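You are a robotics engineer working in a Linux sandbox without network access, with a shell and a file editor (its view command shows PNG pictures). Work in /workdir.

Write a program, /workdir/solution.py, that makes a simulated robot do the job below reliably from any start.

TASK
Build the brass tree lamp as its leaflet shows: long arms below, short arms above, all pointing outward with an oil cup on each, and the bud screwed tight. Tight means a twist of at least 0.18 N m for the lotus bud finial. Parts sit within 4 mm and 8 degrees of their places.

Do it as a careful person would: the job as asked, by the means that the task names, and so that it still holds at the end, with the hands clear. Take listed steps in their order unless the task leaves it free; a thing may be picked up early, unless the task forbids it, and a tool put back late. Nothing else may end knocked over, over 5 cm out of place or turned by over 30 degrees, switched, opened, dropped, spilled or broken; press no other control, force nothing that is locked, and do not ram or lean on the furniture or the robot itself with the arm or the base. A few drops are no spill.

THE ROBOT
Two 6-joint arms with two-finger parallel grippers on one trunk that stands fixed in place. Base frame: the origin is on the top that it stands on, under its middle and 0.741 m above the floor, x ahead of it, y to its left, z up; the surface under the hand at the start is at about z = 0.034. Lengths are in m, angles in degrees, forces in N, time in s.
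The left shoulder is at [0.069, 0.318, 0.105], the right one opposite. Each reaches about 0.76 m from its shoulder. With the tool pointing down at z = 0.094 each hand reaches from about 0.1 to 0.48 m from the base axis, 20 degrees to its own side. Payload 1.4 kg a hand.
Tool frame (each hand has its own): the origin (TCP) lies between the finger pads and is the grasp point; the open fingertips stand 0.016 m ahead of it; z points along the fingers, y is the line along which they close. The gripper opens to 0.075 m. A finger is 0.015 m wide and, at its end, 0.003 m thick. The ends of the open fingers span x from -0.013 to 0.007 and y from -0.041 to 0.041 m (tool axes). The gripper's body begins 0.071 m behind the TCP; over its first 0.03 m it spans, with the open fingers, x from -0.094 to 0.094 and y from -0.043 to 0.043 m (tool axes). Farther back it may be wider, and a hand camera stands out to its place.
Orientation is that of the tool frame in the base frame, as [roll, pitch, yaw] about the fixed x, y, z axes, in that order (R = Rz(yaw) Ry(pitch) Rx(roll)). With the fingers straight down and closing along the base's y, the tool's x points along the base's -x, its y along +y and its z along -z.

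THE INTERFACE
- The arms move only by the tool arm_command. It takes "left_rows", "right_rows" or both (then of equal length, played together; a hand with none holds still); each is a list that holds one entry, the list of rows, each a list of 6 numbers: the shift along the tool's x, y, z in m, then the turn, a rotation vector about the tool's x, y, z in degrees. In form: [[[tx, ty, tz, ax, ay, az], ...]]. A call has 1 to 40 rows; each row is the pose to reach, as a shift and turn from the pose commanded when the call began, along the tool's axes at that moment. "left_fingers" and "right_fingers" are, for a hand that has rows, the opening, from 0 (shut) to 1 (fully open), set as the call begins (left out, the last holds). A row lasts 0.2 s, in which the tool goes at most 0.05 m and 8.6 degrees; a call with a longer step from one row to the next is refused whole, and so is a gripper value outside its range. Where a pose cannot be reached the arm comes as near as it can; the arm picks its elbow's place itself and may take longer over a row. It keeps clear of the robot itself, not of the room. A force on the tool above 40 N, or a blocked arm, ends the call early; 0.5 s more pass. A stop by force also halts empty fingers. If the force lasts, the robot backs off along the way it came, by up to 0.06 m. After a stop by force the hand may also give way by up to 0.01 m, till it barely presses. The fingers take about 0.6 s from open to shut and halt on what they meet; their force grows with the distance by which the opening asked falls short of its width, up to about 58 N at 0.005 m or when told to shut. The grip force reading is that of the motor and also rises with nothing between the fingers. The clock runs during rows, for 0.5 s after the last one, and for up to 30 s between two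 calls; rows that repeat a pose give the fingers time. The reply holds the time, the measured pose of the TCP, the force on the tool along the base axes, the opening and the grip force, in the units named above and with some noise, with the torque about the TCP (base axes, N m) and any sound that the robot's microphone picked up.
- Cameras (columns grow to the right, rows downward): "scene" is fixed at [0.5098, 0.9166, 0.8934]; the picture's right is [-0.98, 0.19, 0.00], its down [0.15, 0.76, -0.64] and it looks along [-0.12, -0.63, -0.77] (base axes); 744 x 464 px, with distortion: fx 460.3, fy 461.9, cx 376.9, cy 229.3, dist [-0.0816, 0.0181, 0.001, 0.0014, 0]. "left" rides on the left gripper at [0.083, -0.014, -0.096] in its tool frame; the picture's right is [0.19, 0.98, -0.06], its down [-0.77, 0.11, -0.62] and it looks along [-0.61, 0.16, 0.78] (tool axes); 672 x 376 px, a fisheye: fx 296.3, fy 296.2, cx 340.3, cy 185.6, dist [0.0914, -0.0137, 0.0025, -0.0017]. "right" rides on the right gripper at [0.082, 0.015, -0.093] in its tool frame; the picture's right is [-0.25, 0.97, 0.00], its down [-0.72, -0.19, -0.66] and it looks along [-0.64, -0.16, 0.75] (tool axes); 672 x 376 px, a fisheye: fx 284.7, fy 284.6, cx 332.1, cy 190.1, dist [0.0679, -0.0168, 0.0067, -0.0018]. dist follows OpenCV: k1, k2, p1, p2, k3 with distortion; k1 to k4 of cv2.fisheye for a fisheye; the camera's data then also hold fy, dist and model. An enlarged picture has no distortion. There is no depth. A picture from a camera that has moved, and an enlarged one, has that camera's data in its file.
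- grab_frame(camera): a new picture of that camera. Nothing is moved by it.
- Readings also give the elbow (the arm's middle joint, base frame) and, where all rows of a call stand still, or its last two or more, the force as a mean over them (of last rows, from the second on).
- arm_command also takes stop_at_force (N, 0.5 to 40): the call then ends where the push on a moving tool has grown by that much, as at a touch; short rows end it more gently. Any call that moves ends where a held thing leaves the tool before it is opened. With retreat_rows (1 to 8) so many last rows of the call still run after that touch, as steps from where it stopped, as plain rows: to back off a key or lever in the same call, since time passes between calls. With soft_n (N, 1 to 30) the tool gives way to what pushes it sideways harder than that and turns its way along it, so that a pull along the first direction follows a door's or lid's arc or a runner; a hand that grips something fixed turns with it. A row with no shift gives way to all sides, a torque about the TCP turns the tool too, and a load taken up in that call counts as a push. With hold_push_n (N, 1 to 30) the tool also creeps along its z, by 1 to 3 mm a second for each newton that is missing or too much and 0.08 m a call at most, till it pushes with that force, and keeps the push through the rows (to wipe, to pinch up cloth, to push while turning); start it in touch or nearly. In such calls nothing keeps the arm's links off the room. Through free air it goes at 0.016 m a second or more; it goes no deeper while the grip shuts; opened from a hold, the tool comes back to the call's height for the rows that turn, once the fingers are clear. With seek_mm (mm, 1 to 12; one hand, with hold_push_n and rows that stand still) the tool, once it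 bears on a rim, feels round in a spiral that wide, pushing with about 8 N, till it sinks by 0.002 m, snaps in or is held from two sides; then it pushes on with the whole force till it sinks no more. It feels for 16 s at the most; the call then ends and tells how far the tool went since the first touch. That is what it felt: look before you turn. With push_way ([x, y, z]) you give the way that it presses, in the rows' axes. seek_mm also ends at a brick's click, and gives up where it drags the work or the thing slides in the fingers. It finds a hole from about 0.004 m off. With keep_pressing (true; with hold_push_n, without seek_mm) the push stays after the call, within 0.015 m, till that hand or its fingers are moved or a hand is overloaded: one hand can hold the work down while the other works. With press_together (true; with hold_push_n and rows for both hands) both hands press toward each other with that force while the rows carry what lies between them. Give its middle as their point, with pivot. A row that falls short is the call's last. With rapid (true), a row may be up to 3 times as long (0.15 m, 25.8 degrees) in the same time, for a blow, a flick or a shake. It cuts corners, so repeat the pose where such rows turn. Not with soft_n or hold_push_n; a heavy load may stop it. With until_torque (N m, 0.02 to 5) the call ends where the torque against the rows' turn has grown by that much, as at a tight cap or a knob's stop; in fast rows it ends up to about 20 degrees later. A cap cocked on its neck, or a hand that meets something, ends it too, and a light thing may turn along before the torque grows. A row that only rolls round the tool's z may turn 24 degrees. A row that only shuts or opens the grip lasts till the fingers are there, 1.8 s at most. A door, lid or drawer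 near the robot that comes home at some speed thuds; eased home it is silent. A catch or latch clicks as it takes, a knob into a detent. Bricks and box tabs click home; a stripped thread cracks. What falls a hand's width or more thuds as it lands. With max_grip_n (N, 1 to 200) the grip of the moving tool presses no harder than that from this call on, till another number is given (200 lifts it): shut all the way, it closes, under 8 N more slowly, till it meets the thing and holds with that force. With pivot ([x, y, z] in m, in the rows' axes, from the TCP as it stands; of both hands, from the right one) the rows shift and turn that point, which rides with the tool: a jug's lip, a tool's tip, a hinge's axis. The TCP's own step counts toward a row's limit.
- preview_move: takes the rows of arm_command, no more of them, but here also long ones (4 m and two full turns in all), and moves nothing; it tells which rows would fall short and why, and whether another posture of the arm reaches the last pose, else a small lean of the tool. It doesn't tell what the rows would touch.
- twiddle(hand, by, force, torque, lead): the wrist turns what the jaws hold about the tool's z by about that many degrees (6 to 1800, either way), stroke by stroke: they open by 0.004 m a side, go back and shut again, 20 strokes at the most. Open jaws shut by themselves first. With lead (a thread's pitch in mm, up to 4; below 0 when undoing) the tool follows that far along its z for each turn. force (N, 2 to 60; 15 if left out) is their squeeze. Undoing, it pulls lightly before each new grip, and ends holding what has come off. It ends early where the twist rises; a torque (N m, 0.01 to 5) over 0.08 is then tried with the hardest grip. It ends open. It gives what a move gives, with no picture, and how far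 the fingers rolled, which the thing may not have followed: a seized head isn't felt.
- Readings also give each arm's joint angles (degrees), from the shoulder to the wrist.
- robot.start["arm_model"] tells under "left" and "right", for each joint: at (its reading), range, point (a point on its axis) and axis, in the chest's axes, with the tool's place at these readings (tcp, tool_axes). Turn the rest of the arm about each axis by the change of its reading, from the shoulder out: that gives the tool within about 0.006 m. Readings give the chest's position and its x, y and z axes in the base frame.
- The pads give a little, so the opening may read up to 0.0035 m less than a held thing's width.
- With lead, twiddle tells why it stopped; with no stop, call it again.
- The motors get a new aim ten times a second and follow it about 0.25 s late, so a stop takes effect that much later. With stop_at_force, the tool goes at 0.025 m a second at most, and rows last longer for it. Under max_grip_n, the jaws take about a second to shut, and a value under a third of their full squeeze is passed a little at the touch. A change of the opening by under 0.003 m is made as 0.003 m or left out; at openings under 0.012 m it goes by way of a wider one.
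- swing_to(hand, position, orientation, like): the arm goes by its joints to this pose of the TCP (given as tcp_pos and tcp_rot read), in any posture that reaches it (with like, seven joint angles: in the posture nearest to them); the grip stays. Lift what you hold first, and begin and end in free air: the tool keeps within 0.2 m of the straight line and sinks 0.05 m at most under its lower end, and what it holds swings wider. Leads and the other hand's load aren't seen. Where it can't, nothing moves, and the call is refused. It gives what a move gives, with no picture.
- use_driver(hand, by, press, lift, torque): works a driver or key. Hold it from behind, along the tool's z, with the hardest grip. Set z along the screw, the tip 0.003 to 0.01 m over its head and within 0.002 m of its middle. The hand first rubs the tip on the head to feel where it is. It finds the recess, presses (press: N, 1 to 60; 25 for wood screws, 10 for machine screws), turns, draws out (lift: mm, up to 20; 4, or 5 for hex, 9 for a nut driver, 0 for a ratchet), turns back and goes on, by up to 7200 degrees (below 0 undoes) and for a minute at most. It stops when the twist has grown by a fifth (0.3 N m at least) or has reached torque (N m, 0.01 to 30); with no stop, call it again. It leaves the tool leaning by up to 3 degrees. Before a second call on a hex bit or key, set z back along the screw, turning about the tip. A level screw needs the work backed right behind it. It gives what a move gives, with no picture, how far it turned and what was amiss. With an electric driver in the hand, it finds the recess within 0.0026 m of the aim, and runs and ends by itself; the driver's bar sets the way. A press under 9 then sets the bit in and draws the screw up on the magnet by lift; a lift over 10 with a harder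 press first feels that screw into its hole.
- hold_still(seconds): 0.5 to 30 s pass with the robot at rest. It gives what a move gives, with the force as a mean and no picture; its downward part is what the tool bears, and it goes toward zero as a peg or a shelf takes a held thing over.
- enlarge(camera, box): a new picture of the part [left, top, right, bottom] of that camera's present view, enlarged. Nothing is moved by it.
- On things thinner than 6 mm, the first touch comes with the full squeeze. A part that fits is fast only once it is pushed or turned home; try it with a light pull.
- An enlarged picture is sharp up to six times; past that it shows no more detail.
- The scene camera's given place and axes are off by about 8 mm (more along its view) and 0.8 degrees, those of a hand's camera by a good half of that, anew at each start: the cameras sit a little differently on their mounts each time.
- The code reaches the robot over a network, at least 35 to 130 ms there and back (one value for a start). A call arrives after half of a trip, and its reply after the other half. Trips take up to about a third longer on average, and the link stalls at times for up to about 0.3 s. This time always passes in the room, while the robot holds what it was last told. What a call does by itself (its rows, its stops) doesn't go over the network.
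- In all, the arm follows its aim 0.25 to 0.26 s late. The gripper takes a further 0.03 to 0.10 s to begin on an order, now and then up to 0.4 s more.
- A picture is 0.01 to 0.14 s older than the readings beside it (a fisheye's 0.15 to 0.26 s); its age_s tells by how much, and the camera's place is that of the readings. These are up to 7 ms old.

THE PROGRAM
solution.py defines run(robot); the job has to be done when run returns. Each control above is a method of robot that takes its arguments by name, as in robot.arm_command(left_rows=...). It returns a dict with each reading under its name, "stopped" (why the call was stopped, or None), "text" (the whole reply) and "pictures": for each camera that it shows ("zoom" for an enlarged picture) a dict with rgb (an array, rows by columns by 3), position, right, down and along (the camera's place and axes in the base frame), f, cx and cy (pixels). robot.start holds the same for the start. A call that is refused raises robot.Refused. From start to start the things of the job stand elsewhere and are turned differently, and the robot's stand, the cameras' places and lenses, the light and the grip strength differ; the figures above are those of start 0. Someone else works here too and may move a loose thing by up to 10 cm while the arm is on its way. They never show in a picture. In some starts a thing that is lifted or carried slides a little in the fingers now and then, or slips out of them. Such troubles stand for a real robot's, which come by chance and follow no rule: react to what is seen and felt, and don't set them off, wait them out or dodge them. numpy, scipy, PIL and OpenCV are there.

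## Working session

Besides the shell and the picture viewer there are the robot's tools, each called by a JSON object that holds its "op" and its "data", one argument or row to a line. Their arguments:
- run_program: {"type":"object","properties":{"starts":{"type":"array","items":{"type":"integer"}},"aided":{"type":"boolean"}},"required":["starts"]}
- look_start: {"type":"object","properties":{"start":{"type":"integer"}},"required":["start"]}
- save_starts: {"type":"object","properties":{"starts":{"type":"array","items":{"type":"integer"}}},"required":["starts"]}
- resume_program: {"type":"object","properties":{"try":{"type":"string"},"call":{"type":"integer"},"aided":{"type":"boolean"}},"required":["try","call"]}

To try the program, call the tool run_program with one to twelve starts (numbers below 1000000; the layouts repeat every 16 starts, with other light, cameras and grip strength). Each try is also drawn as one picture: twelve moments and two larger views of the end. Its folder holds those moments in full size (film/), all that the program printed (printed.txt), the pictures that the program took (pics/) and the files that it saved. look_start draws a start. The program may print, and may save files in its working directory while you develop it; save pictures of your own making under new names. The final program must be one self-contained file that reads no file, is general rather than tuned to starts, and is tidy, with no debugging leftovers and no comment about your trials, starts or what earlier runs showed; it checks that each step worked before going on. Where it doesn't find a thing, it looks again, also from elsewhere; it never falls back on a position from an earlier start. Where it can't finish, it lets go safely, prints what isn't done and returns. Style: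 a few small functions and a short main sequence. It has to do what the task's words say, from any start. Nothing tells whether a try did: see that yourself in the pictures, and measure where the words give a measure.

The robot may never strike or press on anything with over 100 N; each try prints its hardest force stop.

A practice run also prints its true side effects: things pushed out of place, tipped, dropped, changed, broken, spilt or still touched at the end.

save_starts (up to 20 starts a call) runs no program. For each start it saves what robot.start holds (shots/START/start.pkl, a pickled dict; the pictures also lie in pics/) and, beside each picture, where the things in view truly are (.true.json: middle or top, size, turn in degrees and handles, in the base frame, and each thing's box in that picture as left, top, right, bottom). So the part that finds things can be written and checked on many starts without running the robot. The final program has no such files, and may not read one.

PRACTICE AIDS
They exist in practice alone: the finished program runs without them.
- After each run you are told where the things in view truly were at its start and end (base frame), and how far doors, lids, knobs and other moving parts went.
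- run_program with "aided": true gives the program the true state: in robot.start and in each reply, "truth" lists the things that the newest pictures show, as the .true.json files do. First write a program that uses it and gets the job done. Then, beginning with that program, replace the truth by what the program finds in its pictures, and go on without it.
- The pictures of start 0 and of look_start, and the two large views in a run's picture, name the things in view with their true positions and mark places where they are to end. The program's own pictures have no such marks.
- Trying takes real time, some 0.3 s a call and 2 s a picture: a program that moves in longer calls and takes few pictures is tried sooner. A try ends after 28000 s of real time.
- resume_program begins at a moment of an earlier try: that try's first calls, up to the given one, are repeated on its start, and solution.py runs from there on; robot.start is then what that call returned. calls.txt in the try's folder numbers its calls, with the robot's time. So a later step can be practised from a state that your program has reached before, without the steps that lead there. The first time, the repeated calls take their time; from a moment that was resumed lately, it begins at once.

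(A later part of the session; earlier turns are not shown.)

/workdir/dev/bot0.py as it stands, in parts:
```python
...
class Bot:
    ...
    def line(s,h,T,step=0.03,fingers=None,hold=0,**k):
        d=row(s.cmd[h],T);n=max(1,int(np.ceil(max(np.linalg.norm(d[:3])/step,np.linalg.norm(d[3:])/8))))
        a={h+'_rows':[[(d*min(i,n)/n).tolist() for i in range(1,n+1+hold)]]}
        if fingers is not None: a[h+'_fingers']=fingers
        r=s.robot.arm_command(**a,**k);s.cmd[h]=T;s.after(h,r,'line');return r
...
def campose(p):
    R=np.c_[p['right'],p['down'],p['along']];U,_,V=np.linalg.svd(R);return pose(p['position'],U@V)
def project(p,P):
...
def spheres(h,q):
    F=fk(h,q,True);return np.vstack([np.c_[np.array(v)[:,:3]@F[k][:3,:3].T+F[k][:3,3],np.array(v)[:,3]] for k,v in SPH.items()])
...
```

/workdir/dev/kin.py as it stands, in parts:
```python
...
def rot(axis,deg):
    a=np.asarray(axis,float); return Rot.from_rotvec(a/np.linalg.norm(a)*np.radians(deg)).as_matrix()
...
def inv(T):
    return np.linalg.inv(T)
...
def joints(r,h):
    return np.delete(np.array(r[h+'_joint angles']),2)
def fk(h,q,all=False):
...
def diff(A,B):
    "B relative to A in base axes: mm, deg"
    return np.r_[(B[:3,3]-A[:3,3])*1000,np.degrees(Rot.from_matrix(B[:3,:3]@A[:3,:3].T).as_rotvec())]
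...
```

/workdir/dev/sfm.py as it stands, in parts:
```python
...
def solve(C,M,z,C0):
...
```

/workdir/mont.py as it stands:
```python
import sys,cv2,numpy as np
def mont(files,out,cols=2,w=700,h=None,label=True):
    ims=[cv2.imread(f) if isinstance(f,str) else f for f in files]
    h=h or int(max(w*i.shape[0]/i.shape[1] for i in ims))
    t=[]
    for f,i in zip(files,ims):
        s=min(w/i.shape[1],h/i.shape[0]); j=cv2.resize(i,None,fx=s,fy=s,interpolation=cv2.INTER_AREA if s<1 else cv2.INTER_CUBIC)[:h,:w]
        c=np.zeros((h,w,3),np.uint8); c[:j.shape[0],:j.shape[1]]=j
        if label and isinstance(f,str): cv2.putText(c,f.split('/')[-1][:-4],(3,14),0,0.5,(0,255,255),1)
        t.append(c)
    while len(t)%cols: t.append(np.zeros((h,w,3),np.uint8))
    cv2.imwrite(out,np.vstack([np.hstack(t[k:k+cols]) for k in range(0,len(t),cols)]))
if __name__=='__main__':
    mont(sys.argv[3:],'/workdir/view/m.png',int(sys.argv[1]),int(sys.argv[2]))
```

```bash
cd /workdir; python3 - <<'E'
import sys; sys.path[:0]=['/workdir/dev']
from bot0 import *
np.set_printoptions(precision=0)
o,_=pickle.load(open('runs/007_start28/self.pkl','rb'))
R=[]
for h,Q,k,t in o:
    if k and ('body' in t or 'posture' in t or 'stretch' in t):
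        q=Q[k-1];S=spheres(h,q);T=fk(h,q);cam=(T@[0.09,0,-0.105,1])[:3];F=fk(h,q,True)
        W=F[4][:3,3];wr=(inv(F[0])@F[4])[0,3]
        def sd(P,a,b): u=np.clip((P-a)@(b-a)/((b-a)@(b-a)),0,1);return np.linalg.norm(P-a-u[:,None]*(b-a),axis=1)
        H=S[11:];up=(sd(H[:,:3],F[1][:3,3],F[2][:3,3])-H[:,3]).min();ba=(sd(H[:,:3],F[0][:3,3]*[1,1,0],F[0][:3,3])-H[:,3]).min()
        po=sd(S[:,:3],np.array([0,0,0.05]),np.array([-0.2,0,0.6]))-S[:,3]
        R.append((t[-8:],int(up*1000),int(ba*1000),int(po.min()*1000),int(po.argmin()),int(wr*1000),q.astype(int).tolist()))
for r in sorted(R):
    if r[0]!="t's body" and np.random.rand()<0.6: continue
    print(*r)
E
```

```text
 posture 176 318 135 4 -6 [-70, -40, 70, 69, 52, 40]
 posture 247 438 165 4 -3 [-75, -33, 58, 51, 69, -88]
 posture 254 436 217 4 -8 [-17, -32, 56, 43, 115, 43]
 posture 261 312 204 22 -1 [79, -62, 123, -38, 91, 25]
 posture 265 501 198 5 -7 [-71, -22, 41, 25, 100, -79]
 posture 269 502 263 0 -15 [10, -24, 45, 17, 100, 14]
t's body 0 49 241 24 64 [24, -55, 136, 75, 89, 4]
t's body 12 26 268 0 16 [23, -68, 137, 82, 160, 70]
t's body 18 66 172 14 193 [47, -9, 132, 72, 83, -11]
t's body 18 76 249 19 135 [30, -31, 132, 78, 96, -8]
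t's body 20 33 236 10 45 [77, -67, 139, 60, 152, 35]
t's body 22 28 38 4 7 [-75, -72, 133, 69, 34, -34]
t's body 23 54 151 14 180 [50, -14, 134, 70, 73, -23]
t's body 25 42 260 0 68 [8, -53, 138, 78, 88, -80]
t's body 25 76 81 10 234 [80, 12, 129, 69, 106, 3]
t's body 29 43 153 25 28 [90, -65, 137, 80, 95, 92]
t's body 35 49 158 4 86 [-33, -44, 141, 82, 125, -35]
t's body 35 53 166 22 69 [22, -62, 149, 58, 95, 69]
t's body 39 71 82 4 58 [-52, -61, 140, 66, 144, -5]
t's body 40 50 78 4 48 [-55, -59, 139, 80, 124, -91]
t's body 42 52 263 26 153 [-22, 42, 144, 83, 31, 60]
t's body 43 60 188 4 129 [-88, -30, 150, 57, 73, 74]
t's body 44 51 128 25 156 [21, 41, 145, 55, 36, 12]
t's body 47 58 113 4 95 [-73, -46, 162, 48, 144, -96]
t's body 47 72 67 10 241 [80, 26, 127, 76, 111, -11]
t's body 49 46 273 2 160 [-73, -8, 143, 74, 28, -84]
t's body 51 46 150 19 216 [58, 18, 133, 75, 96, 32]
t's body 58 36 259 25 221 [-4, 36, 131, 76, 82, 44]
t's body 60 88 290 0 229 [-58, 6, 126, 78, 109, -18]
t's body 69 62 102 10 236 [73, 28, 128, 78, 106, -28]
t's body 71 64 109 10 182 [74, 25, 144, 56, 120, -59]
t's body 71 90 31 16 220 [84, -4, 131, 60, 45, -47]
t's body 72 53 171 25 107 [-6, 26, 165, 18, 25, 54]
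t's body 81 55 323 0 124 [-63, 43, 152, 48, 163, -42]
t's body 83 61 121 25 145 [33, 2, 159, 34, 41, 90]
t's body 87 92 116 26 214 [42, 34, 133, 69, 49, 92]
t's body 87 96 294 0 192 [-54, 11, 145, 50, 132, -51]
t's body 88 34 119 22 209 [55, 40, 134, 62, 81, 46]
t's body 93 174 27 23 286 [79, 11, 108, 83, 58, 17]
t's body 97 82 313 0 186 [-50, 34, 142, 50, 138, -47]
t's body 193 230 33 25 306 [63, 17, 115, 57, 34, 67]
t's body 196 215 22 11 293 [99, -1, 138, -24, 143, -43]
t's body 201 227 34 16 245 [80, -13, 140, 4, 68, -69]
t's body 201 394 13 9 -264 [-48, -58, 42, 76, 130, -60]
t's body 206 224 14 10 246 [106, -12, 136, 17, 137, -83]
t's body 227 449 83 17 -241 [-72, -42, 34, 19, 148, -66]
t's body 229 251 32 23 320 [74, 14, 115, 42, 67, 103]
t's body 229 431 91 5 -195 [-50, -42, 40, 28, 38, 49]
t's body 235 271 18 22 244 [83, -21, 131, -2, 98, 53]
t's body 236 403 9 19 289 [109, 5, 52, 59, 81, 46]
t's body 244 296 19 16 298 [96, -1, 97, 53, 91, -62]
t's body 247 293 21 22 279 [92, -12, 131, -29, 74, 11]
t's body 247 296 0 22 289 [86, -5, 105, 42, 94, 79]
t's body 247 386 9 16 365 [99, 12, 75, 53, 47, -80]
t's body 249 301 30 11 347 [95, 20, 129, -25, 90, -94]
t's body 252 299 21 19 337 [80, 17, 128, -11, 29, -37]
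t's body 256 395 28 11 379 [107, 8, 96, 10, 154, -111]
t's body 256 457 70 5 -213 [-57, -48, 53, -1, 142, -77]
t's body 259 314 35 5 -148 [-63, -64, 81, 34, 79, 2]
t's body 262 471 84 16 -268 [-31, -49, 36, 31, 60, -10]
t's body 266 411 34 22 424 [103, 19, 98, -12, 39, 100]
t's body 268 402 33 5 -241 [-63, -62, 73, -23, 24, 51]
t's body 271 333 30 22 418 [96, 27, 96, 23, 37, -25]
t's body 272 467 83 5 -207 [-52, -44, 44, 17, 46, 13]
t's body 273 511 57 10 -254 [-40, -44, 36, 10, 64, 0]
t's body 274 472 67 5 -224 [-77, -56, 61, 3, 93, -34]
t's body 276 313 26 11 356 [104, 4, 107, 1, 133, -7]
t's body 276 372 36 4 -152 [-69, -72, 108, -47, 21, -19]
t's body 276 431 36 5 -205 [-60, -65, 83, -17, 86, 66]
t's body 278 453 33 5 -220 [-61, -62, 72, -3, 127, 50]
t's body 278 500 78 10 -238 [-38, -43, 40, -2, 48, 48]
t's body 281 500 75 26 -264 [-16, -43, 39, -18, 41, 61]
tretched 266 452 279 0 -175 [50, -53, 79, -55, 52, -17]
tretched 276 527 260 0 -10 [107, -15, 38, -23, 75, 26]
tretched 277 500 284 0 -296 [63, -54, 50, -13, 106, 74]
tretched 280 486 292 0 -290 [85, -60, 58, -6, 43, -6]
```

{"op": "save_starts", "data": {
  "starts": [16,17,18,19,20,21,22,23,24,25,26,27,28,29,30,31,32,33,34,35]
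}}

```text
shots/16: start.pkl, pics/000_scene.true.json, pics/000_right.true.json, pics/000_left.true.json
shots/17: start.pkl, pics/000_scene.true.json, pics/000_right.true.json, pics/000_left.true.json
shots/18: start.pkl, pics/000_scene.true.json, pics/000_right.true.json, pics/000_left.true.json
shots/19: start.pkl, pics/000_scene.true.json, pics/000_right.true.json, pics/000_left.true.json
shots/20: start.pkl, pics/000_scene.true.json, pics/000_right.true.json, pics/000_left.true.json
shots/21: start.pkl, pics/000_scene.true.json, pics/000_right.true.json, pics/000_left.true.json
shots/22: start.pkl, pics/000_scene.true.json, pics/000_right.true.json, pics/000_left.true.json
shots/23: start.pkl, pics/000_scene.true.json, pics/000_right.true.json, pics/000_left.true.json
shots/24: start.pkl, pics/000_scene.true.json, pics/000_right.true.json, pics/000_left.true.json
shots/25: start.pkl, pics/000_scene.true.json, pics/000_right.true.json, pics/000_left.true.json
shots/26: start.pkl, pics/000_scene.true.json, pics/000_right.true.json, pics/000_left.true.json
shots/27: start.pkl, pics/000_scene.true.json, pics/000_right.true.json, pics/000_left.true.json
shots/28: start.pkl, pics/000_scene.true.json, pics/000_right.true.json, pics/000_left.true.json
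shots/29: start.pkl, pics/000_scene.true.json, pics/000_right.true.json, pics/000_left.true.json
shots/30: start.pkl, pics/000_scene.true.json, pics/000_right.true.json, pics/000_left.true.json
shots/31: start.pkl, pics/000_scene.true.json, pics/000_right.true.json, pics/000_left.true.json
shots/32: start.pkl, pics/000_scene.true.json, pics/000_right.true.json, pics/000_left.true.json
shots/33: start.pkl, pics/000_scene.true.json, pics/000_right.true.json, pics/000_left.true.json
shots/34: start.pkl, pics/000_scene.true.json, pics/000_right.true.json, pics/000_left.true.json
shots/35: start.pkl, pics/000_scene.true.json, pics/000_right.true.json, pics/000_left.true.json
```

```bash
cd /workdir; cat > /tmp/a.py <<'E'
import sys; sys.path[:0]=['/workdir/dev','/workdir']
from bot0 import *
import cv2
from mont import mont
out=[]
gx,gy=np.meshgrid(np.arange(1.1,-0.2,-0.004),np.arange(0.9,-0.7,-0.004),indexing='ij');P=np.stack([gx,gy,gx*0-0.006],-1).reshape(-1,3)
for i in [0,1,2,3,10,14,16,17,18,21,26,31]:
    p=pickle.load(open(f'shots/{i}/start.pkl','rb'))['pictures']['scene']
    u=project(p,P).reshape(*gx.shape,2).astype(np.float32)
    im=cv2.remap(p['rgb'][:,:,::-1],u,None,cv2.INTER_LINEAR);out.append(im)
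    c=np.median(im[(gx>0.15)&(gx<0.45)&(gy>-0.1)&(gy<0.4)],0)[::-1];print(i,c,np.log(c[0]/c[1]).round(2),np.log(c[1]/c[2]).round(2))
mont(out,'view/m.png',4,400)
E
python3 /tmp/a.py
```

```text
0 [52. 40. 34.] 0.26 0.16
1 [51. 37. 30.] 0.32 0.21
2 [56. 37. 42.] 0.41 -0.13
3 [54. 40. 33.] 0.3 0.19
10 [49. 42. 35.] 0.15 0.18
14 [59. 36. 33.] 0.49 0.09
16 [62. 42. 34.] 0.39 0.21
17 [69. 50. 44.] 0.32 0.13
18 [47. 35. 27.] 0.29 0.26
21 [72. 50. 45.] 0.36 0.11
26 [65. 44. 46.] 0.39 -0.04
31 [73. 54. 46.] 0.3 0.16
```

View /workdir/view/m.png

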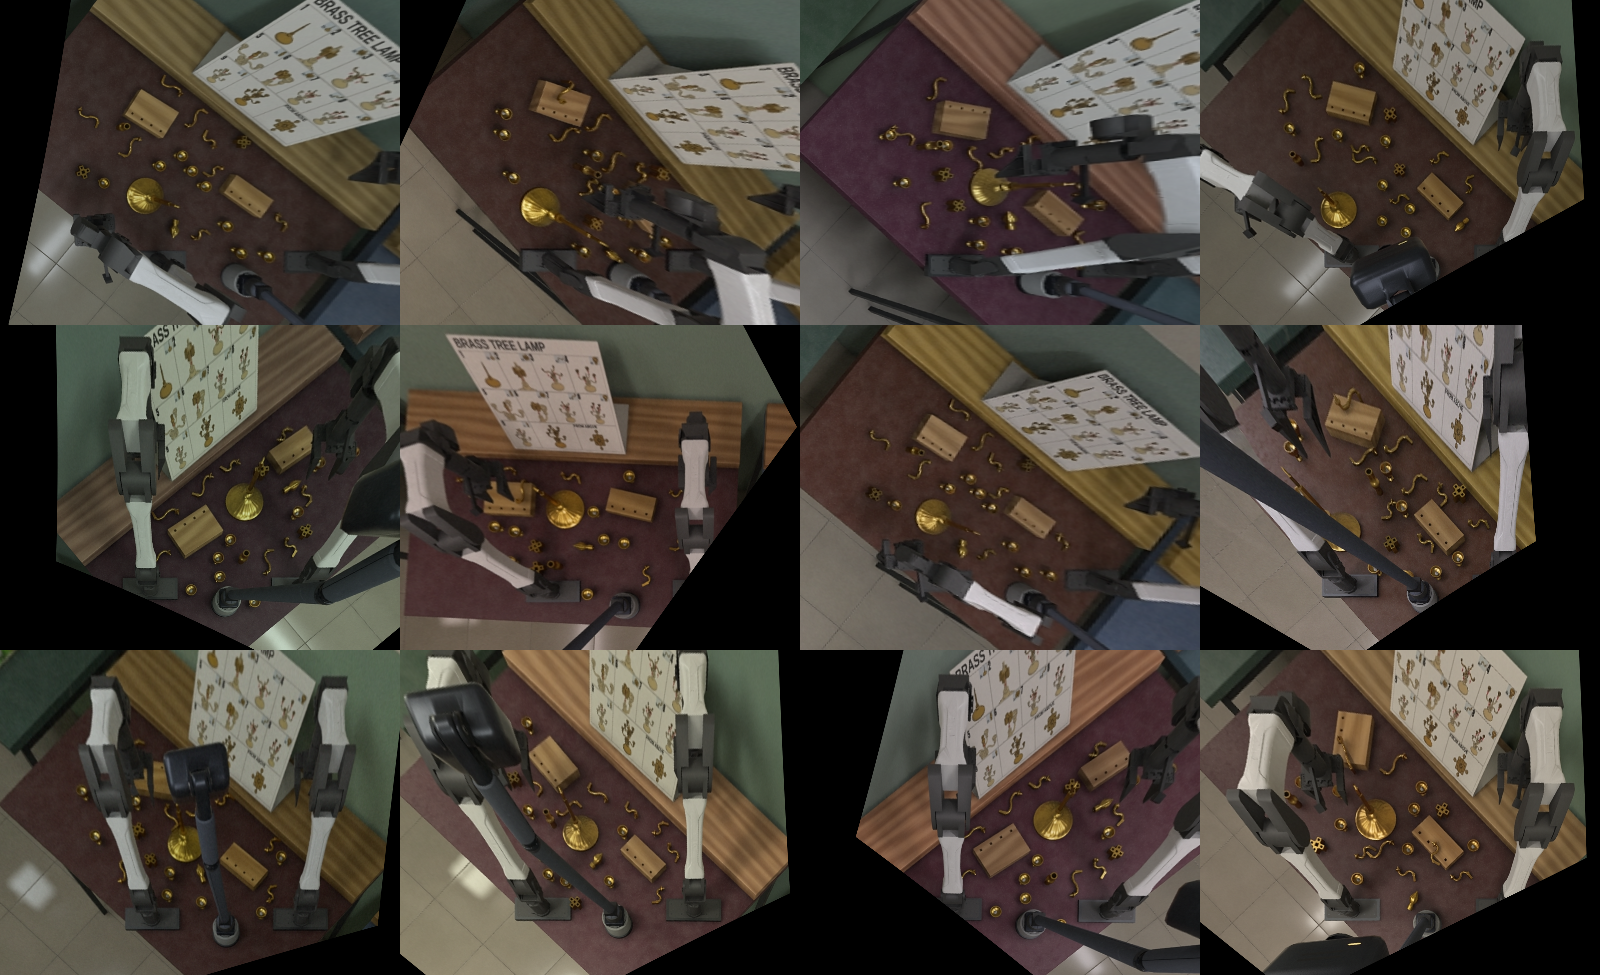

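```bash
cd /workdir; cat > /tmp/a.py <<'E'
import sys; sys.path[:0]=['/workdir/dev','/workdir']
from bot0 import *
import cv2
np.set_printoptions(precision=3)
def find(p):
    c=cv2.GaussianBlur(p['rgb'].astype(np.float32),(0,0),1);best=[]
    out,along=np.meshgrid(np.arange(0.2,0.8,0.005),np.arange(-0.9,0.9,0.01),indexing='ij')
    for a in np.arange(-70,70.1,1):
        P=np.stack([out,along,0*out-0.005],-1)@rot([0,0,1],a).T
        u=project(p,P.reshape(-1,3)).reshape(*out.shape,2).astype(np.float32);m=cv2.blur(cv2.remap(c,u,None,cv2.INTER_LINEAR),(1,5))
        near,far=m[:-6],m[6:];warm=lambda v:v[...,0]-v[...,2]
        s=(np.clip(warm(far)-warm(near),0,40)*(near[...,0]>1.1*near[...,1])).sum(1);best.append((s.max(),a,out[s.argmax()+3,0]))
    b=max(best);return b,max(x[0] for x in best if abs(x[1]-b[1])>12)
R={}
for i in range(36):
    p=pickle.load(open(f'shots/{i}/start.pkl','rb'))['pictures']['scene'];b,s=find(p);R.setdefault(i%16,[]).append(f'{b[1]:.0f} {b[2]:.3f} ({b[0]:.0f}/{s:.0f})')
for k in R: print(k,R[k])
p=pickle.load(open(f'shots/0/start.pkl','rb'))['pictures']['scene'];C=campose(p)
def ray(u): x=cv2.undistortPoints(np.array([[u]],float),np.array([[p['f'],0,p['cx']],[0,p['fy'],p['cy']],[0,0,1]]),p['dist'])[0,0];return C[:3,:3]@[x[0],x[1],1]
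def hit(u,n,d): r=ray(u);return C[:3,3]+r*(d-C[:3,3]@n)/(r@n)
Z=np.array([0,0,1.]);BL,BR=hit((202,239),Z,0.035),hit((305,133),Z,0.035);e=(BL-BR)/np.linalg.norm(BL-BR);n=np.cross(e,Z)
for nm,P in dict(BL=BL,BR=BR,TL=hit((108,128),e,BL@e),TR=hit((243,32),e,BR@e),back=hit((144,210),Z,0.035),wall=hit((60,285),Z,0.035),front=hit((150,325),Z,0),end=hit((68,417),Z,0),end2=hit((387,68),Z,0),near=hit((455,450),Z,0)).items(): print(nm,np.array([P@n,P@e,P[2]]))
print(np.degrees(np.arctan2(n[1],n[0])))
E
python3 /tmp/a.py
```

```text
0 ['-38 0.505 (2597/1079)', '-39 0.460 (4741/1121)', '-40 0.460 (5269/1801)']
1 ['-48 0.410 (2641/1267)', '-48 0.425 (2844/960)', '-48 0.420 (2223/1175)']
2 ['-42 0.450 (2481/1017)', '-42 0.405 (1967/1118)', '-41 0.450 (1921/1007)']
3 ['-44 0.460 (2637/958)', '-43 0.455 (6441/1652)', '-44 0.420 (4125/1162)']
4 ['3 0.600 (1820/1270)', '5 0.595 (2011/1260)']
5 ['-44 0.445 (3584/1151)', '-44 0.430 (3853/1149)']
6 ['-44 0.430 (3683/1410)', '-43 0.450 (3995/1267)']
7 ['-40 0.470 (2304/1098)', '-41 0.450 (2638/1394)']
8 ['-41 0.435 (2568/1364)', '-41 0.430 (2197/1198)']
9 ['-41 0.450 (2541/1365)', '-40 0.455 (2902/1596)']
10 ['39 0.465 (2039/1034)', '39 0.470 (3634/1126)']
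11 ['-45 0.455 (2675/1027)', '-46 0.420 (1515/1335)']
12 ['6 0.625 (1841/1027)', '6 0.605 (2110/972)']
13 ['-43 0.465 (3592/1121)', '-44 0.455 (2009/1335)']
14 ['-2 0.550 (3048/1294)', '-3 0.580 (2175/1077)']
15 ['-47 0.430 (2806/1653)', '-46 0.460 (3146/1363)']
BL [0.516 0.627 0.035]
BR [0.516 0.177 0.035]
TL [0.674 0.627 0.313]
TR [0.675 0.177 0.313]
back [0.717 0.626 0.035]
wall [0.722 0.887 0.035]
front [0.485 0.851 0.   ]
end [0.485 1.081 0.   ]
end2 [ 0.489 -0.305  0.   ]
near [-0.2    0.775  0.   ]
-38.68020270510155
```

```bash
cd /workdir; mkdir -p src
cat > build.py <<'E'
import glob,sys
body='\n\n'.join(open(f).read().rstrip('\n')+'\n' for f in sorted(glob.glob('/workdir/src/*.py')))
open('/workdir/dev/lib.py','w').write(body)
if sys.argv[1:]!=['lib']:
    open('/workdir/solution.py','w').write(body+''.join('\n\n'+open(f).read() for f in sys.argv[1:]))
E
cat > src/10_geometry.py <<'E'
"""Builds the brass tree lamp. Lengths are in metres and angles in degrees, unless noted."""
from functools import cached_property
from itertools import combinations, product

import cv2
import numpy as np
from numpy.linalg import inv, norm
from scipy import ndimage, sparse
from scipy.spatial import ConvexHull, cKDTree
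from scipy.spatial.distance import cdist
from scipy.spatial.transform import Rotation

X, Y, Z = np.eye(3)
MM = 0.001
RNG = np.random.default_rng(0)


class Setback(Exception):
    """A step did not work out; it may be tried again from a fresh look."""


# ---------------------------------------------------------------- poses (4 x 4, any batch shape)

def screw(v):
    """The pose made of the shift v[:3] and the rotation vector v[3:]."""
    v = np.asarray(v, float)
    T = shift(v[..., :3])
    R = Rotation.from_rotvec(v[..., 3:].reshape(-1, 3), degrees=True).as_matrix()
    T[..., :3, :3] = R.reshape(v.shape[:-1] + (3, 3))
    return T


def unscrew(T):
    v = Rotation.from_matrix(T[..., :3, :3].reshape(-1, 3, 3)).as_rotvec(degrees=True)
    return np.concatenate([T[..., :3, 3], v.reshape(T.shape[:-2] + (3,))], -1)


def shift(p):
    T = np.tile(np.eye(4), np.shape(p)[:-1] + (1, 1))
    T[..., :3, 3] = p
    return T


def turn(axis, angle):
    a = np.radians(angle)[..., None, None]
    K = np.zeros((4, 4))
    K[:3, :3] = np.cross(np.eye(3), axis)
    return np.eye(4) + np.sin(a) * K + (1 - np.cos(a)) * (K @ K)


def apply(T, points):
    return points @ np.swapaxes(T[..., :3, :3], -1, -2) + T[..., None, :3, 3]


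def unit(v):
    return v / (norm(v, axis=-1, keepdims=True) + 1e-12)


def between(A, B, count):
    """Poses along the straight line from A (left out) to B."""
    return A @ screw(np.outer(np.arange(1, count + 1) / count, unscrew(inv(A) @ B)))


def grid(*axes):
    return np.stack(np.meshgrid(*axes, indexing="ij"), -1)
E
cat > src/20_arm.py <<'E'
# ---------------------------------------------------------------- the arms

LINKS = [((0, 0, 0.105), Z), ((0.02, 0, 0), Y), ((0, 0, 0.264), Y),
         ((0.245, 0, 0.06), Y), ((0.074, 0, 0), Z), ((0, 0, 0), X)]
FLANGE = shift([0.1663, 0, -0.044]) @ turn(Y, 90)
LIMITS = np.array([[-145, -88, -68, -88, -88, -118], [145, 118, 85, 88, 88, 118]])
MASSES = [(1, 1.47, (0, 0, 0.132)), (2, 0.98, (0.12, 0, 0.054)), (3, 0.47, (0.06, 0, 0.055)),
          (4, 0.4, (0.035, 0, 0)), (6, 0.7, (-0.04, 0, -0.1))]
WIDEST = 0.075

# How an arm may differ from its readings: stand, joint zeros, flex per N m, camera bracket.
ERROR_MEAN = np.r_[np.zeros(12), 0, 0.04, 0.04, 0.35, 0.5, 0, np.zeros(6)]
ERROR_SPREAD = np.r_[[1.5 * MM] * 3, 1, 1, 0.01, [2.5] * 6, 1e-3, 0.02, 0.02, 0.1, 0.15, 1e-3,
                     [4 * MM] * 3, [0.45] * 3]


def link_frames(stand, q):
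    """The frames of the six links and of the tool."""
    frames = [stand]
    for i, (offset, axis) in enumerate(LINKS):
        frames.append(frames[-1] @ shift(offset) @ turn(axis, q[..., i]))
    return frames[1:] + [frames[-1] @ FLANGE]


def joint_angles(stand, T):
    """Inverse kinematics. A pose beyond reach gives an elbow angle outside LIMITS."""
    T = inv(stand) @ T @ inv(FLANGE)
    heading = np.degrees(np.arctan2(T[..., 1, 3], T[..., 0, 3]))
    T = turn(Z, -heading) @ T
    pitch = np.arctan2(-T[..., 2, 0], T[..., 0, 0])
    out = T[..., 0, 3] - 0.02 - 0.074 * np.cos(pitch)
    up = T[..., 2, 3] - 0.105 + 0.074 * np.sin(pitch)
    upper, fore = 0.264, np.hypot(0.245, 0.06)
    bend = np.arccos(np.clip((out**2 + up**2 - upper**2 - fore**2) / (2 * upper * fore), -1, 1))
    shoulder = np.arctan2(out, up) - np.arctan2(fore * np.sin(bend), upper + fore * np.cos(bend))
    elbow = bend - np.arctan2(0.245, 0.06)
    W = turn(Y, -np.degrees(pitch)) @ T
    rest = [shoulder, elbow, pitch - shoulder - elbow,
            np.arctan2(W[..., 1, 0], W[..., 0, 0]), np.arctan2(W[..., 2, 1], W[..., 2, 2])]
    return np.stack([heading, *np.degrees(rest)], -1)


def gravity_torques(frames):
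    torques = np.zeros(frames[0].shape[:-2] + (6,))
    for link, mass, centre in MASSES:
        for i, (_, axis) in enumerate(LINKS[:link + 1]):
            lever = (frames[link] @ [*centre, 1] - frames[i][..., 3])[..., :3]
            moment = np.cross(lever, -9.81 * mass * Z)
            torques[..., i] += (moment * (frames[i][..., :3, :3] @ axis)).sum(-1)
    return torques


def balls(start, end, radius, spacing=1.2):
    """A row of balls (x, y, z, radius), given in mm."""
    count = int(np.ceil(norm(np.subtract(end, start)) / (spacing * radius))) + 1
    return np.c_[np.linspace(start, end, count), np.full(count, radius)] * MM


def moved(T, spheres):
    centres = apply(T, spheres[:, :3])
    return np.concatenate([centres, np.broadcast_to(spheres[:, 3:], centres.shape[:-1] + (1,))], -1)


def finger_balls():
    rows, z = [], 14.3
    while z > -72:
        radius = np.interp(z, [-66, -12, 14.3], [14, 3.6, 1.7])
        heel = np.interp(z, [-66, -43, 16], [-94, -55, -5])
        rows.append(balls((5.5 - radius, radius, z), (heel + radius, radius, z), radius, 1.6))
        z -= 1.7 * radius
    return np.vstack(rows)


FINGER = finger_balls()
PALM = np.vstack([balls((-78, y, -88), (-8, y, -88), 20) for y in (-28, 0, 28)]
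                 + [balls((-44, 0, -120), (-44, 0, -175), 36)])
LIMBS = {1: balls((0, 0, 70), (0, 0, 264), 47), 2: balls((55, 0, 55), (245, 0, 60), 41),
         3: balls((74, 0, 62), (74, 0, 62), 42)}
POLE = np.vstack([balls((0, 0, 20), (0, 0, 60), 58), balls((0, 0, 50), (-200, 0, 600), 42)])


class Hand:
    """One arm with its gripper and camera. Poses and joint angles are the true ones, as far as
    the errors of its readings are known."""

    def __init__(self, robot, name):
        self.robot, self.name, self.reply = robot, name, robot.start
        self.nominal = shift([0.06, 0.3 if name == "left" else -0.3, 0])
        self.lens = robot.start["pictures"][name]
        self.bracket = inv(self.reading) @ camera_pose(self.lens)
        self.set_errors(ERROR_MEAN)
        self.aim, self.aim_known = self.reading, False
        self.opening = self.read("opening")
        self.load = None
        self.grip = None
        back = (self.bracket @ [0, 0, -0.014, 1])[:3] / MM
        self.palm = np.vstack([PALM, balls(back, back, 21), balls(back, (-15, 0, -135), 11)])
        self.base = moved(self.nominal, np.vstack(
            [balls((0, 0, 30), (0, 0, 105), 52)]
            + [balls((x, -95, -6), (x, 95, -6), 18) for x in (-26, 0, 26)]))

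    def set_errors(self, errors):
        self.errors = errors
        self.stand = self.nominal @ screw(errors[:6])
        self.mount = self.bracket @ screw(errors[18:])

    def read(self, name):
        return np.array(self.reply[f"{self.name}_{name}"])

    @property
    def reading(self):
        T = shift(self.read("tcp_pos"))
        T[:3, :3] = Rotation.from_euler("xyz", self.read("tcp_rot"), degrees=True).as_matrix()
        return T

    @property
    def pose(self):
        return self.true_pose(self.reading)

    def tool(self, q):
        return link_frames(self.stand, np.asarray(q, float))[-1]

    def joints(self, T):
        return joint_angles(self.stand, T)

    def bend(self, q):
        return self.errors[6:12] + self.errors[12:18] * gravity_torques(link_frames(self.stand, q))

    def true_pose(self, reading):
        q = joint_angles(self.nominal, reading)
        return self.tool(q + self.bend(q))

    def slack(self, q):
        """Degrees left to the nearest joint limit, or to the wrist standing over the shoulder."""
        q = q - self.errors[6:12]
        a, b, c = np.moveaxis(np.radians(np.cumsum(q[..., 1:4], -1)), -1, 0)
        wrist = 0.02 + 0.264 * np.sin(a) + 0.245 * np.cos(b) + 0.06 * np.sin(b) + 0.074 * np.cos(c)
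        return np.minimum(np.minimum(q - LIMITS[0], LIMITS[1] - q).min(-1), (wrist - 0.04) * 200)

    def gripper(self, opening):
        """The balls that cover fingers, palm and camera, in the tool frame."""
        finger = FINGER + [0, opening / 2, 0, 0]
        return np.vstack([finger, finger * [1, -1, 1, 1], self.palm])

    def body(self, q, opening):
        """The balls that cover the gripper and the arm."""
        frames = link_frames(self.stand, q)
        return np.concatenate([moved(frames[-1], self.gripper(opening))]
                              + [moved(frames[i], limb) for i, limb in LIMBS.items()], -2)

    def play(self, poses, **options):
        """Run through the poses, one a row. Tells whether the arm got through undisturbed."""
        q = self.joints(np.array(poses))
        aims = link_frames(self.nominal, q - self.bend(q - self.bend(q)))[-1]
        for i in range(0, len(aims), 20):
            if not self.command(aims[i:i + 20], **options):
                return False
        return True

    def command(self, aims, **options):
        rows = unscrew(inv(self.aim) @ aims)
        self.reply = self.robot.arm_command(**{f"{self.name}_rows": [rows.tolist()]}, **options)
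        through = not self.reply["stopped"] and "out of reach" not in self.reply["text"]
        self.aim = aims[-1] if through else self.reading
        self.aim_known &= through
        return through

    def anchor(self):
        """Rows count from the last aim, which a stop leaves unknown: set it anew, in free air."""
        if not self.aim_known:
            self.aim = self.reading
            self.reply = self.robot.swing_to(
                hand=self.name, position=self.read("tcp_pos").tolist(),
                orientation=self.read("tcp_rot").tolist(), like=self.read("joint angles").tolist())
            self.aim_known = True

    def follow(self, path):
        """Go along a path of joint angles, in rows as long as they may be."""
        path = [self.joints(self.true_pose(self.aim)), *path]
        q = np.vstack([np.linspace(a, b, 120) for a, b in zip(path, path[1:])])
        T = self.tool(q)
        steps = unscrew(inv(T[:-1]) @ T[1:])
        effort = np.maximum(norm(steps[:, :3], axis=1) / 0.046, norm(steps[:, 3:], axis=1) / 8)
        total = np.r_[0, np.cumsum(np.maximum(effort, np.abs(np.diff(q, axis=0)).max(1) / 14))]
        marks = np.linspace(0, total[-1], int(total[-1]) + 2)[1:]
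        marks = np.r_[marks[:-1], total[-1] - marks[0] * np.array([0.3, 0])]
        return self.play(self.tool(np.stack([np.interp(marks, total, a) for a in q.T], -1)))

    def set_fingers(self, opening, **options):
        self.command(np.array([self.aim]), **{f"{self.name}_fingers": min(opening / WIDEST, 1)},
                     **options)
        self.opening = float(self.read("opening"))

    def look(self, points=None):
        """A picture without distortion: a wide one, or one enlarged round the points."""
        height, width = self.lens["rgb"].shape[:2]
        centre, half = np.array([width, height]) / 2, height / 2
        if points is not None:
            rays = unit(apply(inv(self.pose @ self.mount), points))
            angle = np.arccos(rays[:, 2:])
            pixels = (unit(rays[:, :2]) * angle * (1 + self.lens["dist"][0] * angle**2)
                      * self.lens["f"] + [self.lens["cx"], self.lens["cy"]])
            half = np.clip(np.ptp(pixels, axis=0).max() / 2 + 18, 45, half)
            centre = np.clip((pixels.min(0) + pixels.max(0)) / 2, half, [width - half, height - half])
        box = np.r_[centre - half, centre + half].astype(int).tolist()
        return View(self, self.robot.enlarge(camera=self.name, box=box)["pictures"]["zoom"])
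E
cat > src/30_view.py <<'E'
# ---------------------------------------------------------------- pictures

def camera_pose(picture):
    T = shift(picture["position"])
    axes = np.c_[picture["right"], picture["down"], picture["along"]]
    T[:3, :3] = Rotation.from_matrix(axes).as_matrix()
    return T


class View:
    """A picture without distortion, with the true pose of its camera."""

    def __init__(self, hand, picture):
        self.hand, self.rgb = hand, picture["rgb"]
        self.f, self.centre = picture["f"], np.array([picture["cx"], picture["cy"]])
        self.pose = camera_pose(picture)
        if hand:
            self.reading, self.opening = self.pose @ inv(hand.bracket), hand.opening
            self.pose = hand.true_pose(self.reading) @ hand.mount

    @property
    def eye(self):
        return self.pose[:3, 3]

    @property
    def tool(self):
        return self.pose @ inv(self.hand.mount)

    def project(self, points):
        p = (points - self.eye) @ self.pose[:3, :3]
        return p[..., :2] / np.maximum(p[..., 2:], MM) * self.f + self.centre

    def plan_view(self, image, origin, step, size):
        """The image laid on a level grid: [i, j] shows the point origin + step * (i, j, 0)."""
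        K = np.array([[self.f, 0, self.centre[0]], [0, self.f, self.centre[1]], [0, 0, 1]])
        H = K @ inv(self.pose)[:3] @ np.c_[[0, step, 0, 0], [step, 0, 0, 0], [*origin, 1]]
        flags = cv2.WARP_INVERSE_MAP | cv2.INTER_LINEAR
        flat = cv2.warpPerspective(image, H, (int(size[1]), int(size[0])), flags=flags)
        flat[np.add.outer(H[2, 1] * np.arange(size[0]), H[2, 0] * np.arange(size[1])) < -H[2, 2]] = 0
        return flat

    @cached_property
    def fingers(self):
        """The pixels that the camera's own gripper covers."""
        mask = np.zeros(self.rgb.shape[:2], np.uint8)
        spheres = moved(self.tool, self.hand.gripper(self.opening)[:2 * len(FINGER)])
        rim = unit(grid(*[[-1, 0, 1]] * 3).reshape(-1, 3))
        for finger in np.split(spheres, 2):
            for a in np.arange(0, len(finger), 8):
                some = finger[a:a + 20]
                pixels = self.project(some[:, None, :3] + (some[:, None, 3:] + MM) * rim)
                cv2.fillConvexPoly(mask, cv2.convexHull(pixels.reshape(-1, 2).astype(np.int32)), 1)
        return mask > 0

    @cached_property
    def tint(self):
        """Redness and yellowness of each pixel, as logarithms of colour ratios."""
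        log = np.log(cv2.GaussianBlur(self.rgb.astype(np.float32), (0, 0), 1) + 6)
        return log[..., 0] - log[..., 1], log[..., 1] - log[..., 2]

    @cached_property
    def table(self):
        red, yellow = self.tint
        return (red > 0.08) & (yellow < 0.3) & ~self.fingers
E
cat > src/40_calibrate.py <<'E'
# ---------------------------------------------------------------- calibration on the table's grain

def grain(view, height):
    """The table's grain in plan view, 1 mm a pixel: image, its corner and clean patch centres."""
    reach = int(1.5 * view.eye[2] / MM)
    corner = (view.eye[:2] / MM - reach).astype(int) // 30 * 30
    light = cv2.GaussianBlur(np.log(view.rgb.mean(2, dtype=np.float32) + 8), (0, 0), 0.7)
    mask = cv2.erode(cv2.medianBlur(view.table.astype(np.uint8), 5), np.ones((7, 7)))
    flat = view.plan_view(np.dstack([light * mask, mask]), [*corner * MM, height], MM, [2 * reach] * 2)
    fine, coarse = (cv2.GaussianBlur(flat, (0, 0), s) + 1e-6 for s in (0.8, 4))
    image = np.clip(fine[..., 0] / fine[..., 1] - coarse[..., 0] / coarse[..., 1], -0.06, 0.06)
    clean = np.argwhere(cv2.blur(flat[..., 1], (41, 41))[::30, ::30] > 0.8) * 30
    clean = clean[norm(clean - reach, axis=1) < reach - 75] + corner
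    return image * (flat[..., 1] > 0.99), corner, set(map(tuple, clean))


def patch_offset(a, b, spot, search):
    """How far the patch of grain a at the spot lies shifted in grain b, in mm, or None."""
    def cut(image, corner, half):
        i, j = spot - corner
        return image[i - half:i + half + 1, j - half:j + half + 1]

    match = cv2.matchTemplate(cut(*b[:2], 20 + search), cut(*a[:2], 20), cv2.TM_CCORR_NORMED)
    i, j = np.unravel_index(match.argmax(), match.shape)
    if match[i, j] < 0.45 or not 0 < min(i, j) <= max(i, j) < 2 * search:
        return None
    before, after = match[[i - 1, i], [j, j - 1]], match[[i + 1, i], [j, j + 1]]
    return np.array([i, j]) - search + (before - after) / (before + after - 2 * match[i, j]) / 2


def tie_points(views, height, search, count):
    """Pairs of views, and the rays in which each of the two sees the same spot of the table."""
    grains = [grain(view, height) for view in views]
    pairs, rays = [], []
    for i, j in combinations(range(len(views)), 2):
        for spot in RNG.permutation(sorted(grains[i][2] & grains[j][2]))[:count]:
            offset = patch_offset(grains[i], grains[j], spot, search)
            if offset is not None:
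                pairs.append((i, j))
                rays.append([([*p * MM, height] - views[k].eye) @ views[k].pose[:3, :3]
                             for k, p in ((i, spot), (j, spot + offset))])
    if len(pairs) < 10 * len(views):
        raise Setback("the hand cameras show too little of the table")
    return np.array(pairs), np.array(rays)


def tie_equations(poses, height, pairs, rays, size):
    """Weighted misses of the tie points, and their slopes by camera poses and table height."""
    R, eye = poses[pairs, :3, :3], poses[pairs, :3, 3]
    ray = (R @ rays[..., None])[..., 0]
    slant = ray / ray[..., 2:]
    lever = slant * (height - eye[..., 2:])
    miss = -np.diff(eye + lever, axis=1)[:, 0, :2]
    usual = max(2 * np.median(norm(miss, axis=1)), 0.2 * MM)
    weight = 0.5 / usual / np.sqrt(1 + (norm(miss, axis=1, keepdims=True) / usual)**4)
    flatten = (np.eye(3) - slant[..., None] * Z)[..., :2, :]
    swing = np.radians(np.cross(lever[..., None, :], np.eye(3)))
    slopes = np.concatenate([flatten @ R, flatten @ swing @ R], -1)
    slopes = np.concatenate([slopes[:, 0], -slopes[:, 1], (slant[:, 0] - slant[:, 1])[:, :2, None]], -1)
    columns = np.c_[(6 * pairs[..., None] + np.arange(6)).reshape(-1, 12), np.full(len(pairs), size - 1)]
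    J = sparse.csr_matrix(((slopes * weight[..., None]).ravel(), columns.repeat(2, 0).ravel(),
                           13 * np.arange(miss.size + 1)), shape=(miss.size, size))
    return J, (miss * weight).ravel()


def arm_equations(hand, views, first, size):
    """The same for the hand's cameras against its readings, and its errors against usual ones."""
    mine = [i for i, view in enumerate(views) if view.hand is hand]
    readings = np.array([views[i].reading for i in mine])
    poses = np.array([views[i].pose for i in mine])
    weight = np.tile([1 / (0.5 * MM)] * 3 + [1 / 0.1] * 3, len(mine))

    def miss(errors):
        hand.set_errors(errors)
        off = unscrew(inv(hand.true_pose(readings) @ hand.mount) @ poses).ravel()
        return np.r_[off * weight, (errors - ERROR_MEAN) / ERROR_SPREAD]

    errors, steps = hand.errors, ERROR_SPREAD / 100
    nudged = np.array([miss(errors + step) for step in np.diag(steps)])
    r = miss(errors)
    J = np.zeros((len(r), size))
    J[:, first:first + len(errors)] = (nudged - r).T / steps
    J[np.arange(len(weight)), (6 * np.array(mine)[:, None] + np.arange(6)).ravel()] = weight
    return sparse.csr_matrix(J), r


def calibrate(hands, views):
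    """Find the errors of both arms and the poses of the views. Gives the table's height."""
    height, count = 0.0, len(ERROR_MEAN)
    firsts = 6 * len(views) + count * np.arange(len(hands))
    size = firsts[-1] + count + 1
    for search, patches in ((50, 8), (12, 10), (4, 25)):
        pairs, rays = tie_points(views, height, search, patches)
        for _ in range(12):
            parts = [tie_equations(np.array([v.pose for v in views]), height, pairs, rays, size)]
            parts += [arm_equations(hand, views, first, size) for hand, first in zip(hands, firsts)]
            step = -np.linalg.solve(sum(J.T @ J for J, _ in parts).toarray(),
                                    sum(J.T @ r for J, r in parts))
            height += step[-1]
            for i, view in enumerate(views):
                view.pose = view.pose @ screw(step[6 * i:6 * i + 6])
            for hand, first in zip(hands, firsts):
                hand.set_errors(hand.errors + step[first:first + count])
    return height
E
cat > src/60_room.py <<'E'
# ---------------------------------------------------------------- the room, and ways through it

SHELF_TOP, LEAFLET_FOOT, LEAFLET_LEAN, WALL = 0.038, 0.025, np.radians(30), 0.225


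class Room:
    """What is known of the table, the shelf with the leaflet behind it, the things and the hands."""

    def __init__(self, robot):
        self.robot = robot
        self.hands = [Hand(robot, "left"), Hand(robot, "right")]
        self.height = 0.0
        self.ahead, self.edge = X, np.inf
        self.things = []

    def other(self, hand):
        return self.hands[hand is self.hands[0]]

    def shelf_gap(self, points):
        """Distance to the shelf, to the leaflet's plane and to the wall."""
        past, up = points @ self.ahead - self.edge, points[..., 2] - self.height - SHELF_TOP
        leaflet = up * np.sin(LEAFLET_LEAN) - (past - LEAFLET_FOOT) * np.cos(LEAFLET_LEAN)
        return np.minimum(np.maximum(-past, np.minimum(up, leaflet)), WALL - past)
E
cat > dev/main_survey.py <<'E'
import time,pickle
def find_shelf(room):
    height, width = room.robot.start["pictures"]["scene"]["rgb"].shape[:2]
    view = View(None, room.robot.enlarge(camera="scene", box=[0, 0, width, height])["pictures"]["zoom"])
    image = cv2.GaussianBlur(view.rgb.astype(np.float32), (0, 0), 1)
    points = grid(np.arange(0.2, 0.8, 0.005), np.arange(-0.9, 0.9, 0.01), [0])[:, :, 0]
    lines = []
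    for angle in range(-70, 71):
        pixels = view.project(apply(turn(Z, angle), points)).astype(np.float32)
        red, green, blue = cv2.split(cv2.blur(cv2.remap(image, pixels, None, cv2.INTER_LINEAR), (1, 5)))
        step = np.clip((red - blue)[6:] - (red - blue)[:-6], 0, 40) * (red > 1.1 * green)[:-6]
        lines.append((step.sum(1).max(), angle, points[step.sum(1).argmax(), 0, 0]))
    _, angle, room.edge = max(lines)
    room.ahead = turn(Z, angle)[:3, 0]

def survey(room):
    cells = grid(np.arange(-0.1, 0.95, 0.04), np.arange(-0.8, 0.8, 0.04), [0]).reshape(-1, 3)
    past = cells @ room.ahead - room.edge
    cells = cells[(past < 0.05) & (past > -0.6) & (cdist(cells, [h.stand[:3, 3] for h in room.hands]).min(1) < 0.82)]
    seen = np.zeros(len(cells));views=[]
    def ok(hand,q):
        S=hand.body(q,WIDEST);o=room.other(hand);O=np.vstack([o.body(o.joints(o.pose),WIDEST)[2*len(FINGER)-5:],POLE])
        good=(hand.slack(q)>3)&((S[...,2]-S[...,3])[:,:-11].min(1)>0.225)&((room.shelf_gap(S[...,:3])-S[...,3]).min(1)>0.02)
        S=S[:,::3]
        for i in np.flatnonzero(good): good[i]=(cdist(S[i,:,:3],O[:,:3])-S[i,:,3:]-O[:,3]).min()>0.05
        return good
    for hand in room.hands:
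        hand.anchor();q=hand.joints(hand.pose)
        hand.park=np.array([np.clip(np.degrees(np.arctan2(room.ahead[1],room.ahead[0]))*-0.7,-30,30),-45,0,70,0,0.])
        hand.follow([q+[0,-12,-12,10,0,0],[q[0],*hand.park[1:]],hand.park])
    for hand in room.hands:
        Q=RNG.uniform([-100,-50,-65,20,-70,-115],[100,60,60,86,70,115],(6000,6));C=hand.tool(Q)@hand.mount
        k=(C[:,2,2]<-0.55)&(C[:,2,3]<0.45)&(C[:,2,3]>0.25);Q,C=Q[k],C[k];k=ok(hand,Q);Q,C=Q[k],C[k]
        P=apply(inv(C),cells);cover=(np.abs(P[...,0])<0.7*P[...,2])&(P[...,1]>-0.7*P[...,2])&(P[...,1]<0.2*P[...,2])&(norm(P,axis=2)<1.7*C[:,2,3:])
        cover=cover/norm(P,axis=2)
        pick=[]
        while len(pick)<14:
            g=cover@0.6**seen
            if pick: g=g*np.minimum(cdist(Q,Q[pick]).min(1)/70,1)
            i=g.argmax()
            if ok(hand,np.linspace(hand.park,Q[i],15)[1:]).all(): pick.append(i);seen+=cover[i]>0
            cover[i]=0
        print(hand.name,len(Q),Q[pick].round())
        q=hand.park;todo=list(Q[pick])
        while todo:
            n=todo.pop(int(np.argmin([np.abs(t-q).sum() for t in todo])))
            if not hand.follow([n] if ok(hand,np.linspace(q,n,20)).all() else [hand.park,n]): print(hand.reply['text'])
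            q=n;hand.command(np.array([hand.aim]));views.append(hand.look())
            print('moved',(unscrew(inv(hand.reading)@views[-1].reading)*[1e3,1e3,1e3,1,1,1]).round(2))
        hand.follow([hand.park])
    print('seen',np.bincount(seen.astype(int)))
    return views
def dump(room,views,name):
    pickle.dump((room.robot.start,[(v.hand.name,v.picture,v.opening) for v in views],room.ahead,room.edge),open(name,'wb'))
_init=View.__init__
def init(self,hand,picture): _init(self,hand,picture);self.picture=picture
View.__init__=init
def run(robot):
    np.set_printoptions(precision=2,suppress=True,linewidth=200)
    t0=time.time();room=Room(robot);find_shelf(room);views=survey(room);dump(room,views,'survey.pkl')
    print('\n'*1500+'time',time.time()-t0)
E
python3 build.py dev/main_survey.py; cd dev; python3 -c "
from lib import *
import pickle,types
st=pickle.load(open('../shots/0/start.pkl','rb'));r=Room(types.SimpleNamespace(start=st))
for h in r.hands: print(h.joints(h.reading),st[h.name+'_joint angles'],unscrew(inv(h.reading)@h.tool(h.joints(h.reading))).round(5),h.body(h.joints(h.reading),0.07).shape,len(FINGER),[len(l) for l in LIMBS.values()])
"
```

```text
[62.11514417 21.20665885 -5.05700799 73.90928675  0.53528072 61.91574153] [-62.1, 21.2, 0.0, 85.0, 73.9, 90.6, -61.9] [ 0.  0.  0. -0. -0.  0.] (165, 4) 64 [5, 5, 1]
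[  0.2481157   24.80876757 -17.15570213  82.24511368   0.29938689
   0.34811992] [0.3, 24.8, 0.0, 72.9, 82.2, 89.7, 0.4] [ 0. -0. -0.  0.  0.  0.] (165, 4) 64 [5, 5, 1]
```

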